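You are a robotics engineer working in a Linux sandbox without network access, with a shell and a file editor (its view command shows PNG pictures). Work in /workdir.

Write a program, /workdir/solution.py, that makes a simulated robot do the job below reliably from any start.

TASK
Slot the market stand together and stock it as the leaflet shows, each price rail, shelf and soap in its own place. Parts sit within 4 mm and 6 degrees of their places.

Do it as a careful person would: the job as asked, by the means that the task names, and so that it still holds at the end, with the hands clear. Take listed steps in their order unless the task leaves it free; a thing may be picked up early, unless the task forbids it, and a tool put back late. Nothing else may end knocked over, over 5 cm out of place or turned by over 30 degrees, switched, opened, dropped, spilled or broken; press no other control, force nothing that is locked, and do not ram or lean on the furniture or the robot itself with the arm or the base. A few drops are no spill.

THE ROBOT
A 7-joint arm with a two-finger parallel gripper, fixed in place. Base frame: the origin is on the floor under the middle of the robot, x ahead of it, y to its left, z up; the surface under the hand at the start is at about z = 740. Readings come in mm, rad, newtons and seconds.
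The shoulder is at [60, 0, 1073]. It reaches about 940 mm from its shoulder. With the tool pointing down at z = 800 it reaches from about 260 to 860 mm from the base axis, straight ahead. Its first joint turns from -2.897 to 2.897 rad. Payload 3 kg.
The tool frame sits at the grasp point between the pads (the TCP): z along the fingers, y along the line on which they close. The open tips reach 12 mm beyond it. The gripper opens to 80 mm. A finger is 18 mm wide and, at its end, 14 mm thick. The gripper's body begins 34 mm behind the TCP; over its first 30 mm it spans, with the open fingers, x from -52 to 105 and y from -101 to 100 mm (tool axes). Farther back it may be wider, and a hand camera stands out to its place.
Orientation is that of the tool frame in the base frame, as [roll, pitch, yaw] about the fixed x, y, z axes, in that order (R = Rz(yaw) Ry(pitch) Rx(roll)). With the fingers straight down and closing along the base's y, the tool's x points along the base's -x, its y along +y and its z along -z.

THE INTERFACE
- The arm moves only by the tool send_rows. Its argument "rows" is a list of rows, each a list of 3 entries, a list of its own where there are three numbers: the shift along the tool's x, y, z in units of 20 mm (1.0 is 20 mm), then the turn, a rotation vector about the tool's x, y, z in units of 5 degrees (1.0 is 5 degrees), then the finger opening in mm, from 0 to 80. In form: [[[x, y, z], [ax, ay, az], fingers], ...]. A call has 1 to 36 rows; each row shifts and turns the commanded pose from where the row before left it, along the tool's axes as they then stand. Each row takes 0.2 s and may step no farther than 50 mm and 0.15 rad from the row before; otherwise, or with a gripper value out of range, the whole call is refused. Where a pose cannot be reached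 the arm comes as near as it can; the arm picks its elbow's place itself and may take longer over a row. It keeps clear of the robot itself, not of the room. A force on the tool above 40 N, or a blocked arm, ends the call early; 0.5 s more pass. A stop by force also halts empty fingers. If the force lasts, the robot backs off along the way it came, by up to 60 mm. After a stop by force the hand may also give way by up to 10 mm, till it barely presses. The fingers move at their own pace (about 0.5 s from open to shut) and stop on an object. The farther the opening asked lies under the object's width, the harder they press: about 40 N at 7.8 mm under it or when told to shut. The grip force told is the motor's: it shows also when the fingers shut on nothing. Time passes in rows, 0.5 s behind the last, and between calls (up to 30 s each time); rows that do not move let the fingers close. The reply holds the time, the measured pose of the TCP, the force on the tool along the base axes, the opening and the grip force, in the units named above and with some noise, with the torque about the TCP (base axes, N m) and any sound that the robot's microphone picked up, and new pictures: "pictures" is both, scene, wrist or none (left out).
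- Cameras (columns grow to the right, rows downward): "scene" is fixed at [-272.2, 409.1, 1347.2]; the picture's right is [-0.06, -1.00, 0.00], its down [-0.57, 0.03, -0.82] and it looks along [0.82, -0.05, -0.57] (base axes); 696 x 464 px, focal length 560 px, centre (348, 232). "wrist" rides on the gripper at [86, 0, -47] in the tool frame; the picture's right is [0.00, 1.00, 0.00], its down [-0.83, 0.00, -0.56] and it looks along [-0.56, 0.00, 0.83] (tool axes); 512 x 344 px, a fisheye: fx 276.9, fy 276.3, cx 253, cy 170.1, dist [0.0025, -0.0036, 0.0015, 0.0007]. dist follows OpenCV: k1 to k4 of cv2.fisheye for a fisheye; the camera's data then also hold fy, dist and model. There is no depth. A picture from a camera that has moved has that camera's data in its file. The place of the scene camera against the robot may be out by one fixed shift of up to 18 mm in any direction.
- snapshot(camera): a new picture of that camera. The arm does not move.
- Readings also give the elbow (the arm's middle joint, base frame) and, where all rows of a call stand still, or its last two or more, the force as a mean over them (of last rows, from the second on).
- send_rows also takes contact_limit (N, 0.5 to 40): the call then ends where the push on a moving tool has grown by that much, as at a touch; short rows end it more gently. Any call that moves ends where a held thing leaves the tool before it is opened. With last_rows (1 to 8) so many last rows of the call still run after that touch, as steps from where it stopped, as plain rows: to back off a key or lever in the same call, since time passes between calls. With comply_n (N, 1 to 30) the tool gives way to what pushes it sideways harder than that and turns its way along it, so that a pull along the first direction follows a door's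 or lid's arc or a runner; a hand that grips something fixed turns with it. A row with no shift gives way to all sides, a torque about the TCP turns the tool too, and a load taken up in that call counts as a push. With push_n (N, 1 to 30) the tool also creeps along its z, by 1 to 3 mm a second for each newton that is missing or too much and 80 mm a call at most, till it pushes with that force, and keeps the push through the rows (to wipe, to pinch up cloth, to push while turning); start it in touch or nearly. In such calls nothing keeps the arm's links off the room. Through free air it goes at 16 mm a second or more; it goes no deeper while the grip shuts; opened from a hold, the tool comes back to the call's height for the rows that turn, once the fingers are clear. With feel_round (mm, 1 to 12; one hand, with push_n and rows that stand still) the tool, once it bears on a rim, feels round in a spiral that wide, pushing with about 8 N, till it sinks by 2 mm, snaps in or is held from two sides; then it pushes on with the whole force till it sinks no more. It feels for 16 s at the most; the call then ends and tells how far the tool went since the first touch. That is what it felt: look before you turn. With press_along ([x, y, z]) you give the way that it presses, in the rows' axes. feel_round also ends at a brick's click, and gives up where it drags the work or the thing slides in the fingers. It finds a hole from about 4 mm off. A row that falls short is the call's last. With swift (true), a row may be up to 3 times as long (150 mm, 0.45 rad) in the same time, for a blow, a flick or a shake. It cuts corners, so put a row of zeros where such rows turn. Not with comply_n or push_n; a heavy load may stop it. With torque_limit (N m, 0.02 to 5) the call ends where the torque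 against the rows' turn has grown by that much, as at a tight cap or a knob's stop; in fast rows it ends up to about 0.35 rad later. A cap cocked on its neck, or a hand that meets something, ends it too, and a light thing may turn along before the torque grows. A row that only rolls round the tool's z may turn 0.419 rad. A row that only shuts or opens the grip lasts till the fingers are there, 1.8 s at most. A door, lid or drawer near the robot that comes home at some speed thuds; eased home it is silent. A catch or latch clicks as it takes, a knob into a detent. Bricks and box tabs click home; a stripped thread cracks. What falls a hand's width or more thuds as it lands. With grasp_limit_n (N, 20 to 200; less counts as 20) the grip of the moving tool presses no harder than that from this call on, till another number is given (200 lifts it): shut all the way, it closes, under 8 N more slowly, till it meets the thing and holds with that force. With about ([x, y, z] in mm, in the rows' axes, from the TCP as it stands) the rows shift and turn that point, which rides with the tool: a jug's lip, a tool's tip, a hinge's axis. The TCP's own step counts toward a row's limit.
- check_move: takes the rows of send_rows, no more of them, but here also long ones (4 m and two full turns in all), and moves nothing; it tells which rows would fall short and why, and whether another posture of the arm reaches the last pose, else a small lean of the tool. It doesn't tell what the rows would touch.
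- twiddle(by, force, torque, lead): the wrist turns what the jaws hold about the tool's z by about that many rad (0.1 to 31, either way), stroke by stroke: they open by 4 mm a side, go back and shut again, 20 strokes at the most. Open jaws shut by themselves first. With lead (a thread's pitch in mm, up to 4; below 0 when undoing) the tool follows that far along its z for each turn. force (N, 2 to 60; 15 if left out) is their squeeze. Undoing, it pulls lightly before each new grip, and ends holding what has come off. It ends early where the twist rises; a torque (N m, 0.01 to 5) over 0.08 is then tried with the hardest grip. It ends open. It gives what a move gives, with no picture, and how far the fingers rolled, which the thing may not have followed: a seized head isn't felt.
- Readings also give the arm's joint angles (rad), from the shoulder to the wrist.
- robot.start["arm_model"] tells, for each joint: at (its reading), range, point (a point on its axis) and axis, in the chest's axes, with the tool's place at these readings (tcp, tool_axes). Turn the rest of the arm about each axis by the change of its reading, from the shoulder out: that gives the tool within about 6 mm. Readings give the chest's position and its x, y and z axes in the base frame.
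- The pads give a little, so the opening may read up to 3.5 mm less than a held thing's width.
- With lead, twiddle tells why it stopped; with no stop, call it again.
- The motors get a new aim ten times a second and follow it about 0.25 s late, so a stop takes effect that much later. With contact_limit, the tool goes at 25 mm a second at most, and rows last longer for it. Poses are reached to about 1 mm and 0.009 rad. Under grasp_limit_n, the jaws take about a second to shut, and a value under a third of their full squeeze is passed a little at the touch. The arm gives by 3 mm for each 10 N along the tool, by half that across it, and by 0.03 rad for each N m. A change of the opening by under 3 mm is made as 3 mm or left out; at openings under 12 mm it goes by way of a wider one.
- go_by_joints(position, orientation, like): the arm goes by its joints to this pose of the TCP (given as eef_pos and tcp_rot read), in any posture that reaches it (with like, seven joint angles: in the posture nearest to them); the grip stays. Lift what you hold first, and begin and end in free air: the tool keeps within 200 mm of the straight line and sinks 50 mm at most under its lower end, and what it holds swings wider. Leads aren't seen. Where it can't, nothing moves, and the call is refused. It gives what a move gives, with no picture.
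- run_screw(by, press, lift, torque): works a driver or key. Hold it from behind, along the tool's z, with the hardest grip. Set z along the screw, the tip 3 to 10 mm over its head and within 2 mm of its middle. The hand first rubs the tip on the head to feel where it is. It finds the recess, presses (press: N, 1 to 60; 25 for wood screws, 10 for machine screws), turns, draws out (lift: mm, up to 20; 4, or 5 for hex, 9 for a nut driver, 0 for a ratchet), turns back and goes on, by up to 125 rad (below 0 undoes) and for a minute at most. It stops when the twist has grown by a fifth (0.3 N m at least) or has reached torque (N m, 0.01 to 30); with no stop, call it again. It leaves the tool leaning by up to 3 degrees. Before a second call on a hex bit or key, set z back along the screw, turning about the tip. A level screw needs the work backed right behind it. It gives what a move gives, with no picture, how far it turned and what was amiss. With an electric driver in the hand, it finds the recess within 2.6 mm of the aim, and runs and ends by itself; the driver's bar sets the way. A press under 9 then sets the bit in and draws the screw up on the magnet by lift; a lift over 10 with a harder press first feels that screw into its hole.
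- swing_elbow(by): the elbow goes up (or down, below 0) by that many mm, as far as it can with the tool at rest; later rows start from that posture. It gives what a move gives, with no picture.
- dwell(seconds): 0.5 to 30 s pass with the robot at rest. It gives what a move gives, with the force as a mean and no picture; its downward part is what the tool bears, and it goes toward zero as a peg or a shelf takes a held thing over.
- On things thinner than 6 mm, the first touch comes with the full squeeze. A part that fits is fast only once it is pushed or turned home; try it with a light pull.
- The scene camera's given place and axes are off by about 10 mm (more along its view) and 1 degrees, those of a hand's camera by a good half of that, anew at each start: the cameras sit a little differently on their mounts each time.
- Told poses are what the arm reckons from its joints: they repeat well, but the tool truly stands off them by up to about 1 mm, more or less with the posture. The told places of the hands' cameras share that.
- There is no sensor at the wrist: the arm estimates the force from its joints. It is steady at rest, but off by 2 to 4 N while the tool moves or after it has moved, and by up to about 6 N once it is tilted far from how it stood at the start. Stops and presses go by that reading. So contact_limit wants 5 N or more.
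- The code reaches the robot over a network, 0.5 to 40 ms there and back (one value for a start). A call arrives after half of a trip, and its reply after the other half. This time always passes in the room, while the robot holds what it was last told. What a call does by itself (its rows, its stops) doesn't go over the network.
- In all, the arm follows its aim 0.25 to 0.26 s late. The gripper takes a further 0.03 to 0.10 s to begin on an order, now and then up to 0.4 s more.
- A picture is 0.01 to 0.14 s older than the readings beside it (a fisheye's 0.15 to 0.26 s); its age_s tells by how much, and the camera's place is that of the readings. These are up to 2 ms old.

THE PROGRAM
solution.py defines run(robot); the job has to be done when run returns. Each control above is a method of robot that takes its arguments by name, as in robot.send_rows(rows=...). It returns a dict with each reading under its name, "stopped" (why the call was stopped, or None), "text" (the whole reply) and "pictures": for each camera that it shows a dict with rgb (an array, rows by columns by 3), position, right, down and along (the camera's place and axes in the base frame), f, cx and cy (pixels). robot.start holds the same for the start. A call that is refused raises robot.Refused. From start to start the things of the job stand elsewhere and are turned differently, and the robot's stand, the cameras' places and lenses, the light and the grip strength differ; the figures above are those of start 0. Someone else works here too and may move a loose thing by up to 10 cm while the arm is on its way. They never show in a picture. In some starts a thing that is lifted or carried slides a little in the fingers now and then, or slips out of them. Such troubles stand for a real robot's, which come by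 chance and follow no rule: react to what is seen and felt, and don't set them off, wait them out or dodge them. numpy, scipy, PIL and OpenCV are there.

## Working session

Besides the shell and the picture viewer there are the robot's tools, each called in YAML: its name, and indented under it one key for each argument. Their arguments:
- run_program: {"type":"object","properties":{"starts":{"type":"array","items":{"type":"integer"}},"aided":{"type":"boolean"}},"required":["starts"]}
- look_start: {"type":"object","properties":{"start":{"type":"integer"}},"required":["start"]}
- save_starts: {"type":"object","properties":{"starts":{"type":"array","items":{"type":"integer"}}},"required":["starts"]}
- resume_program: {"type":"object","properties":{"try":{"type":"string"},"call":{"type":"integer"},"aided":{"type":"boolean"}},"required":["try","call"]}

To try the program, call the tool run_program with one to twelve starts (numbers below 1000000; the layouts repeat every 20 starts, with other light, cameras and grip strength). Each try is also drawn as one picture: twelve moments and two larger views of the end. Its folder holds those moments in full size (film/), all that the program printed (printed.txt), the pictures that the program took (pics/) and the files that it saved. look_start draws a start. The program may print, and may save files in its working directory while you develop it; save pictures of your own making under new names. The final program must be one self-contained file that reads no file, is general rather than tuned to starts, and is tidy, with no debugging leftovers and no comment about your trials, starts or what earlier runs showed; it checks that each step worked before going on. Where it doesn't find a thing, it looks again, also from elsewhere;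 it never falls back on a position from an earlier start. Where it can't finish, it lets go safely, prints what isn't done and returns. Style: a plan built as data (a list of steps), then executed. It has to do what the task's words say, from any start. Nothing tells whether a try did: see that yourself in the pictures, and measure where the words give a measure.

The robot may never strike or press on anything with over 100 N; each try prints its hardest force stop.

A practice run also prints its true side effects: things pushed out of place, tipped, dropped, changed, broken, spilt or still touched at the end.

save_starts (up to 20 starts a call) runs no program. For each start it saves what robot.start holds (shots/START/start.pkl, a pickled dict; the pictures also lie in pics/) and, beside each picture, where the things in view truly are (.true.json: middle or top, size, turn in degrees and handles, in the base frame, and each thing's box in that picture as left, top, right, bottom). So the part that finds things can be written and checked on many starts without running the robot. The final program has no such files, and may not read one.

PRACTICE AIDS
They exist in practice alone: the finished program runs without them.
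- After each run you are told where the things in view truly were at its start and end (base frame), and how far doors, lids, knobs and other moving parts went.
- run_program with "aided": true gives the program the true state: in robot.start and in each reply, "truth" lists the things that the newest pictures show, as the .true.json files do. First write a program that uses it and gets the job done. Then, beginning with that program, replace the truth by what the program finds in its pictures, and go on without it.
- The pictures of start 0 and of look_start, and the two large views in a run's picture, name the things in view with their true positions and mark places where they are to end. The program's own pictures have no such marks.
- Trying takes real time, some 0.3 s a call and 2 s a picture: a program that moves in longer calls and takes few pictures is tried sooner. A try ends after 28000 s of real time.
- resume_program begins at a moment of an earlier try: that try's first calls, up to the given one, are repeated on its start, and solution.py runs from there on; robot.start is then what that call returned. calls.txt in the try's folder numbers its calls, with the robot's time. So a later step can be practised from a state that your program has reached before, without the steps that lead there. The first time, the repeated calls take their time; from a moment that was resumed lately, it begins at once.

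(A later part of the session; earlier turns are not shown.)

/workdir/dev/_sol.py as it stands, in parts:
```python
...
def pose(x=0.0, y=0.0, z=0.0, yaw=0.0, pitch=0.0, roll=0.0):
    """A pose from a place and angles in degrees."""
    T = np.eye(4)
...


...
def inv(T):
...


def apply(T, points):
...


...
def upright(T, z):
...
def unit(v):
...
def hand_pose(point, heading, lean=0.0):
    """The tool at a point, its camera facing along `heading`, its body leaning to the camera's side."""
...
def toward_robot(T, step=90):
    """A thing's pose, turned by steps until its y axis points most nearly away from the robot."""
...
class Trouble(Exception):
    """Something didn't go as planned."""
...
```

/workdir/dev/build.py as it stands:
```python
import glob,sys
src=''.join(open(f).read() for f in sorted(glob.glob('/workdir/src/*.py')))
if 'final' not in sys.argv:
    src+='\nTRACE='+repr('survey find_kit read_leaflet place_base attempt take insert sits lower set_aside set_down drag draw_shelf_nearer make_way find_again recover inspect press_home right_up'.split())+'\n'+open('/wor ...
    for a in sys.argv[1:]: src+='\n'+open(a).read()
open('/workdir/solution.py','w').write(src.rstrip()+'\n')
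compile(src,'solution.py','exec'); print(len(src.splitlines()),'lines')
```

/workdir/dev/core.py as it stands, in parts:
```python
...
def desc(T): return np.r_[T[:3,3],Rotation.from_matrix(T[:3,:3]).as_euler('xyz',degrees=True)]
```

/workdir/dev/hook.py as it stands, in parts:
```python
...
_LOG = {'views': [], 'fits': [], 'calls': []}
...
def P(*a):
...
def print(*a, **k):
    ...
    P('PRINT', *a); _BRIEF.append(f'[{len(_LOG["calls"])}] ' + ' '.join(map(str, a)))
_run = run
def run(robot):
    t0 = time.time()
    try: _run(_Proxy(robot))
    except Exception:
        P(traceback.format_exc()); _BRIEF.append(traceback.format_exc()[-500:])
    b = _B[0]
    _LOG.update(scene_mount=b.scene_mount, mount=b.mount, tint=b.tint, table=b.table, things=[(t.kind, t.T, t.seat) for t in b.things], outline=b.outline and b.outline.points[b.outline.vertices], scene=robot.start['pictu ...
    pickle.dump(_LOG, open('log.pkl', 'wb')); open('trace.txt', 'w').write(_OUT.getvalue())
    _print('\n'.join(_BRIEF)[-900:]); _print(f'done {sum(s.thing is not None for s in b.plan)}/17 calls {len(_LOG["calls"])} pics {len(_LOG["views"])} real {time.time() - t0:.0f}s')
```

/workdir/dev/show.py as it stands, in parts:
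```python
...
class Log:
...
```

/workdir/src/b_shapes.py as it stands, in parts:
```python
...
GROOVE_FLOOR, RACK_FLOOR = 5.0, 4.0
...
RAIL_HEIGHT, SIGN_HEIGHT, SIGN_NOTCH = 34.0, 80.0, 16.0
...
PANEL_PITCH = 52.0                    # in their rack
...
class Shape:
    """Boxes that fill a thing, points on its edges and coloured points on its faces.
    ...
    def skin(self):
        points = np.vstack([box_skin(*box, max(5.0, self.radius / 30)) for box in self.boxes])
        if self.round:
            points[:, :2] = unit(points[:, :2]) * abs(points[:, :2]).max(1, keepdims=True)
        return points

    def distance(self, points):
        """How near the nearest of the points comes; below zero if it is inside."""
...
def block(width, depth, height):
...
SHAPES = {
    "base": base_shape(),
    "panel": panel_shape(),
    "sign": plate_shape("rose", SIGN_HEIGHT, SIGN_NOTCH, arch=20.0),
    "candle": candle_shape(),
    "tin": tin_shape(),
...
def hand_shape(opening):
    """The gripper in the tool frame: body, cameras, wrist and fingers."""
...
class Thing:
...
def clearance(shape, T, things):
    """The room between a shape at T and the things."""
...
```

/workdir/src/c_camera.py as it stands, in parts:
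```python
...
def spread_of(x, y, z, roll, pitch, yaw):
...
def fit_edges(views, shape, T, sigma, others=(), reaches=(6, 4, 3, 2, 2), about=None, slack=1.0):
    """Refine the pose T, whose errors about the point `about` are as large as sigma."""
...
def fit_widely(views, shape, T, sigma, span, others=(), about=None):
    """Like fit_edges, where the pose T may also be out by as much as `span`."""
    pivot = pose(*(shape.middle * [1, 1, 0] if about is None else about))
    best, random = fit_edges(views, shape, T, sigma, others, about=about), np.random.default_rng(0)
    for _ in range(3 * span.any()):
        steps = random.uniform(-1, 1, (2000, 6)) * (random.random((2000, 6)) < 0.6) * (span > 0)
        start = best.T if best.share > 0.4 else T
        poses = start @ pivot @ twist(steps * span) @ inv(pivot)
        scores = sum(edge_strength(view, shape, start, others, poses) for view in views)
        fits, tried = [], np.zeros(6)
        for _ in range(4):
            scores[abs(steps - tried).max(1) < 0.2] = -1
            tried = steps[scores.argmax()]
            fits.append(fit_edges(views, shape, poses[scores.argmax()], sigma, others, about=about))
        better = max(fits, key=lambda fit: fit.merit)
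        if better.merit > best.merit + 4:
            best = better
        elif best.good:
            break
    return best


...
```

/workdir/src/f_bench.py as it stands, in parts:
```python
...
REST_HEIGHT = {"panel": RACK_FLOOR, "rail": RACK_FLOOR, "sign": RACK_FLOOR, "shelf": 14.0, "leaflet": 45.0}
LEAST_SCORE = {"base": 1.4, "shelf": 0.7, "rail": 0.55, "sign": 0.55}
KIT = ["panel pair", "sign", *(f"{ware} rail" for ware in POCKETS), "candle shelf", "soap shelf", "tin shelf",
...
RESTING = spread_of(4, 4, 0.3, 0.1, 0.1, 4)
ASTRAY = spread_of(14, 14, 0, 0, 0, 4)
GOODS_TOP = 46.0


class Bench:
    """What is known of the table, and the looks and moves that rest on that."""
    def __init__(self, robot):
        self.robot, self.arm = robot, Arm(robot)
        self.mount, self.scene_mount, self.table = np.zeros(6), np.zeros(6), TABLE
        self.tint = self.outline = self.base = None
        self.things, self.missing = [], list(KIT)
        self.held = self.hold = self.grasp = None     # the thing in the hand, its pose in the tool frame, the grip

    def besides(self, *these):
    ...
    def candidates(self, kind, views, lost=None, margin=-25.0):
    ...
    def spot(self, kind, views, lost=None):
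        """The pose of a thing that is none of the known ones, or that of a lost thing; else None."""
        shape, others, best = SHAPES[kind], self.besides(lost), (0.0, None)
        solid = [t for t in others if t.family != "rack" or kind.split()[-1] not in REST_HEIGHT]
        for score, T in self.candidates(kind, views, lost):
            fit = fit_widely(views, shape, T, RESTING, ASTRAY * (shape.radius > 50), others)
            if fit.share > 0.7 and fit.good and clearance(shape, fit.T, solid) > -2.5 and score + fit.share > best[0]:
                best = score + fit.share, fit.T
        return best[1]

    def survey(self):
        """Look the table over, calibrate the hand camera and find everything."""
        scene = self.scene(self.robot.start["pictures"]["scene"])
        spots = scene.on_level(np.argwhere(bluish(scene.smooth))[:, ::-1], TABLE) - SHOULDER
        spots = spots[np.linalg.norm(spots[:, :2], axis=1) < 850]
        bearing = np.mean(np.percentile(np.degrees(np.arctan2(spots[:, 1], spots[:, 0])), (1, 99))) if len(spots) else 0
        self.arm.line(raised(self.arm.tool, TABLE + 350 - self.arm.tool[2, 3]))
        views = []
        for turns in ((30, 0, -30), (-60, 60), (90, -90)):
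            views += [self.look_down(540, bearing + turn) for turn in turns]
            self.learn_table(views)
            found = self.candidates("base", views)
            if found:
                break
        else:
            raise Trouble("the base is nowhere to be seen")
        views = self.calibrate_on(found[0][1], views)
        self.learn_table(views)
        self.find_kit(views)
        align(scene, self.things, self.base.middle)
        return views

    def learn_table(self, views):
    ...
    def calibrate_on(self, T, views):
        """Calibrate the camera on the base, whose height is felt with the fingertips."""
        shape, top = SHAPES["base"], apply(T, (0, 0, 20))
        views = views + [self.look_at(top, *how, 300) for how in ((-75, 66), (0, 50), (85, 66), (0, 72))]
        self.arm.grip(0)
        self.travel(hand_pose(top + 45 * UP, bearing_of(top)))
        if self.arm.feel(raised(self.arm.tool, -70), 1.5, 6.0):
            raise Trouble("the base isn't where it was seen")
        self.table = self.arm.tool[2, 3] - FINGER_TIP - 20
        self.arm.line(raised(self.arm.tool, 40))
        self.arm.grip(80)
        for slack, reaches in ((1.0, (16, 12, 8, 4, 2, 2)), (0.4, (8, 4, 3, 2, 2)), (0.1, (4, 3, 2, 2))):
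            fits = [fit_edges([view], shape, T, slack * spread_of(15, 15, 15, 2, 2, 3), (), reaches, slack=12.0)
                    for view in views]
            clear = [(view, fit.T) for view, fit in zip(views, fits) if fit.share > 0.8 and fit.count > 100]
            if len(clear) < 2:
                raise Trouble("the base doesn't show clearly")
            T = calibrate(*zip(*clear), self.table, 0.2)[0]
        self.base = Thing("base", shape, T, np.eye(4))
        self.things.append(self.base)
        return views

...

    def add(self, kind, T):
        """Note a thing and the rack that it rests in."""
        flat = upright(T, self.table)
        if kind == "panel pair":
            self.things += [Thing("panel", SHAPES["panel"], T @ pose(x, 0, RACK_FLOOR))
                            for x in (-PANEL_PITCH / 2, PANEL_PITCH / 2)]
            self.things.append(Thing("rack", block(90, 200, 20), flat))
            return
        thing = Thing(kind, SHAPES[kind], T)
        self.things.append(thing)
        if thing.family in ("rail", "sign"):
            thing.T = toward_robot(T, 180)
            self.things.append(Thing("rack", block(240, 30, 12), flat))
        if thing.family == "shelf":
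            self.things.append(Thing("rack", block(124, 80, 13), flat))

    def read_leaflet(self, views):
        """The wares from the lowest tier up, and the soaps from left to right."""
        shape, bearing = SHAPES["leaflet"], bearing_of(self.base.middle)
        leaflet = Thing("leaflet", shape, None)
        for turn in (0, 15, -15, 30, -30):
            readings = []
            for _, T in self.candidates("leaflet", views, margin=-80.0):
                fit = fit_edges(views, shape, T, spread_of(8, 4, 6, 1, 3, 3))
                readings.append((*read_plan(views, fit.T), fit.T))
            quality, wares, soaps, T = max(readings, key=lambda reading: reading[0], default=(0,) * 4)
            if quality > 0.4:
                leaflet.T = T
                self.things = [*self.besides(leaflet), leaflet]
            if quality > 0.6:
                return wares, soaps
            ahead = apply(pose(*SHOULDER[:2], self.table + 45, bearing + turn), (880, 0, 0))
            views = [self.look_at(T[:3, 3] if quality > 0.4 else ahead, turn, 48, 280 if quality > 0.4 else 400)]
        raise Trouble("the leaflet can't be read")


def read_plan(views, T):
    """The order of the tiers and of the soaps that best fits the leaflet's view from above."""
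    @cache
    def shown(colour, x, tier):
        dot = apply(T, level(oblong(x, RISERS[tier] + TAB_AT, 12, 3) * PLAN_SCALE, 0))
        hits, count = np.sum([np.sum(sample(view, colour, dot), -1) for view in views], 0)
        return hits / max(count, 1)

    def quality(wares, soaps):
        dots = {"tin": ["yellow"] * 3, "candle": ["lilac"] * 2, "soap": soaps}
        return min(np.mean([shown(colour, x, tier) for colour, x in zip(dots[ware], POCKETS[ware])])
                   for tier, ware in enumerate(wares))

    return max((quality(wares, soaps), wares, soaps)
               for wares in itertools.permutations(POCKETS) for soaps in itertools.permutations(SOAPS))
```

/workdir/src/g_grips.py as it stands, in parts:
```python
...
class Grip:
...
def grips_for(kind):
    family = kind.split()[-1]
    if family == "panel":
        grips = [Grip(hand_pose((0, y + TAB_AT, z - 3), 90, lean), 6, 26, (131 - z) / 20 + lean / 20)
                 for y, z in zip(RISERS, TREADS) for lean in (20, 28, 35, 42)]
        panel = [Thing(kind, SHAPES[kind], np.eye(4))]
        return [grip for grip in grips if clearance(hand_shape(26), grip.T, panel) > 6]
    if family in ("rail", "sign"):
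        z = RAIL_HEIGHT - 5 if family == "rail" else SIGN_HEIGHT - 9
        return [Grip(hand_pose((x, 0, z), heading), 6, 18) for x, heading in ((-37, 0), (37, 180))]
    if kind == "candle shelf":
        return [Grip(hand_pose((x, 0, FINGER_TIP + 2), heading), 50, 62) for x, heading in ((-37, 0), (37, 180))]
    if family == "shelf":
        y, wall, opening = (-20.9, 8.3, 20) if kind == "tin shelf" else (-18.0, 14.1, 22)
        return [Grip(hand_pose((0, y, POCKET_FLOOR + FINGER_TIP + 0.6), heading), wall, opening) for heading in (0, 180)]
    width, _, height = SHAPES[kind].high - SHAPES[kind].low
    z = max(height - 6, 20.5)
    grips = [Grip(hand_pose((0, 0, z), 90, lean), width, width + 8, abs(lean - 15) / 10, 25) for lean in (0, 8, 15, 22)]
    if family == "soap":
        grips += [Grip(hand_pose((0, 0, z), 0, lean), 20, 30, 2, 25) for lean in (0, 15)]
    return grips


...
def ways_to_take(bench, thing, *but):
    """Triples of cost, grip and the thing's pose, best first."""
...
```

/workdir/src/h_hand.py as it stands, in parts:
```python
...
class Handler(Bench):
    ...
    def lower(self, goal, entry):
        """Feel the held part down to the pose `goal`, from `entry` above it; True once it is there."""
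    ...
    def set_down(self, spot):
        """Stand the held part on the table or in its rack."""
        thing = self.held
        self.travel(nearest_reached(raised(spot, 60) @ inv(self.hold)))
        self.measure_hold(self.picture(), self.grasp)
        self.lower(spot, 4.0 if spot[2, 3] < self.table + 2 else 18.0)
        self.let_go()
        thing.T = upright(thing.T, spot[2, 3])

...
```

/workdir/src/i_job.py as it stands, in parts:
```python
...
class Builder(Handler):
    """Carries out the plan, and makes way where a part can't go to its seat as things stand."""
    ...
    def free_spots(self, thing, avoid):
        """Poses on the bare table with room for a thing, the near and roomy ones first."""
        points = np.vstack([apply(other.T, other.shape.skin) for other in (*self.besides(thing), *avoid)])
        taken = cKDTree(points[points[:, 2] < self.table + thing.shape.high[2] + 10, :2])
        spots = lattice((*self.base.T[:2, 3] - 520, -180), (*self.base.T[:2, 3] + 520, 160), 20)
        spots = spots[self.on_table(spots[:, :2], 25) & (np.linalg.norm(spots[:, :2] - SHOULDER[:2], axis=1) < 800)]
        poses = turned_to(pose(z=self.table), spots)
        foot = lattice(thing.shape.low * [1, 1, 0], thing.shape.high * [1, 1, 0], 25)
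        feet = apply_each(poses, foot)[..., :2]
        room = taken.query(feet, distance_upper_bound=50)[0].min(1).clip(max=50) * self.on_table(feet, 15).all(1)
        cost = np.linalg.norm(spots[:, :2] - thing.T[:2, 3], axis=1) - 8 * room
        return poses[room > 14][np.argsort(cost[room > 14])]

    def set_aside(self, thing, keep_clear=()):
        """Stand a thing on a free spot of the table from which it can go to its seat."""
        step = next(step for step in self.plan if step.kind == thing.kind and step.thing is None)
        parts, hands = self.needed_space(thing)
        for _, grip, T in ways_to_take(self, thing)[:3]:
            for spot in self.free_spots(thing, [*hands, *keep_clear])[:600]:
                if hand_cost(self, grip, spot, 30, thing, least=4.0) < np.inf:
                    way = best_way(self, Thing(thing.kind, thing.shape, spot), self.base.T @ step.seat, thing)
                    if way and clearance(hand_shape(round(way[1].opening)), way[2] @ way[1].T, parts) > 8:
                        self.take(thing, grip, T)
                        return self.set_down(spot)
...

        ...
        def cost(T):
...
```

```bash
cd /workdir; python - <<'E'
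import re
def sub(f,a,b,n=1):
    s=open(f).read(); assert s.count(a)>=1,(f,a); open(f,'w').write(s.replace(a,b,n))
sub('src/b_shapes.py','''            points[:, :2] = unit(points[:, :2]) * abs(points[:, :2]).max(1, keepdims=True)
        return points''','''            points[:, :2] = unit(points[:, :2]) * abs(points[:, :2]).max(1, keepdims=True)
        return np.vstack([points, self.boxes.mean(1)])''')
sub('src/f_bench.py','LEAST_SCORE = {"base": 1.4,','LEAST_SCORE = {"base": 1.0,')
sub('src/f_bench.py','''GOODS_TOP = 46.0
''','''GOODS_TOP = 46.0
RACKS = {"pair": block(90, 200, 20), "rail": block(240, 30, 12), "sign": block(240, 30, 12), "shelf": block(124, 80, 13)}
''')
sub('src/f_bench.py','self.tint = self.outline = self.base = None','self.tint = self.outline = self.base = self.panel_rack = None')
sub('src/f_bench.py','''            fit = fit_widely(views, shape, T, RESTING, ASTRAY * (shape.radius > 50), others)
''','''            racks = self.rack_of(kind, T) if T[2, 3] > self.table + 2 else []
            fit = fit_widely(views, shape, T, RESTING, ASTRAY * (shape.radius > 50), others + racks)
''')
sub('src/f_bench.py','''            found = self.candidates("base", views)
            if found:
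                break
        else:
            raise Trouble("the base is nowhere to be seen")
        views = self.calibrate_on(found[0][1], views)
''','''            found = [(sum(fit.merit for fit in base_fits(views, T, 0) if fit.share > 0.7), T)
                     for _, T in self.candidates("base", views)]
            merit, T = max(found, key=lambda entry: entry[0], default=(0, None))
            if merit > 80:
                break
        else:
            raise Trouble("the base is nowhere to be seen")
        views = self.calibrate_on(T, views)
''')
sub('src/f_bench.py','''        for slack, reaches in ((1.0, (16, 12, 8, 4, 2, 2)), (0.4, (8, 4, 3, 2, 2)), (0.1, (4, 3, 2, 2))):
            fits = [fit_edges([view], shape, T, slack * spread_of(15, 15, 15, 2, 2, 3), (), reaches, slack=12.0)
                    for view in views]
            clear''','''        for stage in range(3):
            fits = base_fits(views, T, stage)
            clear''')
sub('src/f_bench.py','''        shape, top = SHAPES["base"], apply(T, (0, 0, 20))
''','''        top = apply(T, (0, 0, 20))
''')
sub('src/f_bench.py','Thing("base", shape, T, np.eye(4))','Thing("base", SHAPES["base"], T, np.eye(4))')
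s=open('src/f_bench.py').read()
a=s.index('    def add(self, kind, T):'); b=s.index('    def read_leaflet')
s=s[:a]+'''    def rack_of(self, kind, T):
        family = kind.split()[-1]
        return [Thing("rack", RACKS[family], upright(T, self.table))] if family in RACKS else []

    def add(self, kind, T):
        """Note a thing and the rack that it rests in."""
        self.things += self.rack_of(kind, T)
        if kind == "panel pair":
            self.panel_rack = self.things[-1]
            self.things += [Thing("panel", SHAPES["panel"], T @ pose(x, 0, RACK_FLOOR))
                            for x in (-PANEL_PITCH / 2, PANEL_PITCH / 2)]
        else:
            self.things.append(Thing(kind, SHAPES[kind], toward_robot(T, 180)))

'''+s[b:]
s=s.replace('''def read_plan(views, T):''','''def base_fits(views, T, stage):
    """The base as each view alone shows it; each stage of the calibration allows less slack."""
    slack, reaches = ((1.0, (16, 12, 8, 4, 2, 2)), (0.4, (8, 4, 3, 2, 2)), (0.1, (4, 3, 2, 2)))[stage]
    return [fit_edges([view], SHAPES["base"], T, slack * spread_of(15, 15, 15, 2, 2, 3), (), reaches, slack=12.0)
            for view in views]


def read_plan(views, T):''')
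open('src/f_bench.py','w').write(s)
sub('src/c_camera.py','''    best, random = fit_edges(views, shape, T, sigma, others, about=about), np.random.default_rng(0)
''','''    fits = [fit_edges(views, shape, T, sigma, others, reaches, about) for reaches in ((6, 4, 3, 2, 2), (2, 2, 2))]
    best, random = max(fits, key=lambda fit: fit.merit), np.random.default_rng(0)
''')
sub('src/g_grips.py','''    if family in ("rail", "sign"):
        z = RAIL_HEIGHT - 5 if family == "rail" else SIGN_HEIGHT - 9
        return [Grip(hand_pose((x, 0, z), heading), 6, 18) for x, heading in ((-37, 0), (37, 180))]
''','''    if family == "rail":
        return [Grip(hand_pose((x, 0, RAIL_HEIGHT - 5), heading), 6, 18) for x, heading in ((-37, 0), (37, 180))]
    if family == "sign":
        return [Grip(hand_pose((side * x, 0, z), 90 + 90 * side, lean), 6, 18, lean / 10)
                for side in (-1, 1) for x, z, lean in ((37, 71, 0), (44, 72, 20), (50, 72, 35))]
''')
sub('src/i_job.py','''        """Poses on the bare table with room for a thing, the near and roomy ones first."""
        points = np.vstack([apply(other.T, other.shape.skin) for other in (*self.besides(thing), *avoid)])
''','''        """Poses with room for a thing on the panels' empty rack or the bare table, the near and roomy ones first."""
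        others = [*self.besides(thing), *avoid]
        on_rack = [self.panel_rack.T @ pose(0, y, 20, turn) for y in (0, -30, 30, -55, 55) for turn in (90, -90)]
        on_rack = [T for T in on_rack if clearance(thing.shape, T, [t for t in others if t is not self.panel_rack]) > 14]
        points = np.vstack([apply(other.T, other.shape.skin) for other in others])
''')
sub('src/i_job.py','axis=1) < 800)]','axis=1) < 900)]')
sub('src/i_job.py','''        return poses[room > 14][np.argsort(cost[room > 14])]''','''        return [*on_rack * (thing.kind == "sign"), *poses[room > 14][np.argsort(cost[room > 14])]]''')
sub('src/i_job.py','''        for _, grip, T in ways_to_take(self, thing)[:3]:
            for spot in self.free_spots(thing, [*hands, *keep_clear])[:600]:
''','''        ways = ways_to_take(self, thing)[:6]
        for spot in self.free_spots(thing, [*hands, *keep_clear]):
            for _, grip, T in ways:
''')
sub('src/h_hand.py','''        self.lower(spot, 4.0 if spot[2, 3] < self.table + 2 else 18.0)''','''        self.lower(spot, 18.0 if 2 < spot[2, 3] - self.table < 8 else 4.0)''')
sub('dev/hook.py','''_run = run
''','''_place = Builder.place_base
def _place2(self):
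    _LOG['survey'] = [(t.kind, t.T.copy(), t.seat, t.shape.boxes if t.kind == 'rack' else None) for t in self.things]; P('missing', self.missing); _place(self)
Builder.place_base = _place2
_run = run
''')
sub('dev/hook.py','things=[(t.kind, t.T, t.seat) for t in b.things]',"things=[(t.kind, t.T, t.seat, t.shape.boxes if t.kind == 'rack' else None) for t in b.things]")
E
cat > dev/t21.py <<'E'
from state import *
import time
for run in ('010_start12','010_start0','010_start5'):
    G=Log(run); G.mount=np.zeros(6)
    views=[G.view(i) for i in (1,2,3)]
    b=Bench(R); b.learn_table(views); t=time.time()
    for s,T in b.candidates('base',views):
        print(round(s,2),desc(T),[(round(f.share,2),round(f.merit)) if f.count else 0 for f in base_fits(views,T,0)])
    print(time.time()-t)
E
cd dev; python t21.py; python - <<'E'
from state import *
for g in grips_for('sign'): print(clearance(hand_shape(18),g.T,[Thing('sign',SHAPES['sign'],np.eye(4))]), [round(Shape(hand_shape(18).boxes[i],np.zeros((0,6,3))).distance(apply(inv(g.T),SHAPES['sign'].skin)),1) for i in range(5)])
E
```

```text
1.38 [536.34 378.79 740.     0.     0.   -38.76] [(0.99, 365), (0.95, 265), (0.98, 365)]
1.32 [514.85 420.96 740.     0.     0.    52.18] [(0.78, 184), (0.51, -3), (0.79, 181)]
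1.29 [542.21 397.26 740.     0.     0.   -38.62] [(0.99, 364), (0.95, 265), (0.98, 365)]
1.29 [ 580.49  369.19  740.      0.      0.   -127.95] [(0.57, 43), (0.47, -27), (0.77, 186)]
1.26 [517.2  364.67 740.     0.     0.   139.02] [(0.99, 364), (0.95, 265), (0.98, 365)]
1.22 [ 566.47  347.87  740.      0.      0.   -128.96] [(0.6, 51), (0.52, 0), (0.42, -68)]
0.9236323833465576
1.62 [603.11 379.52 740.     0.     0.   -45.41] [(0.99, 403), (1.0, 262), (0.99, 318)]
1.44 [588.83 364.48 740.     0.     0.   133.74] [(0.98, 407), (1.0, 262), (0.99, 317)]
1.35 [617.22 388.42 740.     0.     0.   -46.63] [(0.98, 406), (1.0, 262), (0.99, 318)]
1.33 [583.11 399.57 740.     0.     0.   -45.55] [(0.58, 48), (0.73, 167), (0.77, 174)]
1.3 [ 619.05  347.31  740.      0.      0.   -135.2 ] [(0.51, 1), (0.63, 55), (0.5, -22)]
1.26 [ 639.73  367.94  740.      0.      0.   -135.12] [(0.64, 108), (0.68, 83), (0.86, 195)]
0.8061466217041016
1.59 [545.08 416.02 740.     0.     0.   -44.71] [(0.98, 427), (1.0, 276), (0.99, 343)]
1.47 [529.05 402.26 740.     0.     0.   134.59] [(0.98, 427), (1.0, 276), (0.99, 344)]
1.42 [556.76 427.14 740.     0.     0.   -45.  ] [(0.98, 429), (1.0, 276), (0.99, 341)]
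1.33 [532.94 452.18 740.     0.     0.    44.61] [(0.79, 229), (0.64, 77), (0.71, 151)]
1.32 [ 577.95  405.79  740.      0.      0.   -135.79] [(0.55, 3), (0.68, 83), (0.79, 177)]
1.28 [580.32 452.46 740.     0.     0.   -45.86] [(0.46, -64), (0.28, -156), (0.46, -75)]
0.8888192176818848
6.0 [25.7, 30.0, 30.0, 30.0, 30.0]
6.0 [22.4, 30.0, 30.0, 18.3, 30.0]
6.0 [15.5, 30.0, 30.0, 12.6, 30.0]
5.999999999999999 [25.7, 30.0, 30.0, 30.0, 30.0]
5.999999999999999 [22.4, 30.0, 30.0, 18.3, 30.0]
5.999999999999998 [15.5, 30.0, 30.0, 12.6, 30.0]
```

```bash
cd /workdir; python - <<'E'
def sub(f,a,b,n=1):
    s=open(f).read(); assert s.count(a)>=1,(f,a); open(f,'w').write(s.replace(a,b,n))
sub('src/f_bench.py','''            found = [(sum(fit.merit for fit in base_fits(views, T, 0) if fit.share > 0.7), T)
                     for _, T in self.candidates("base", views)]''','''            found = [(score * sum(fit.merit for fit in base_fits(views, T, 0) if fit.share > 0.7), T)
                     for score, T in self.candidates("base", views)]''')
E
python dev/build.py
```

```text
1752 lines
```

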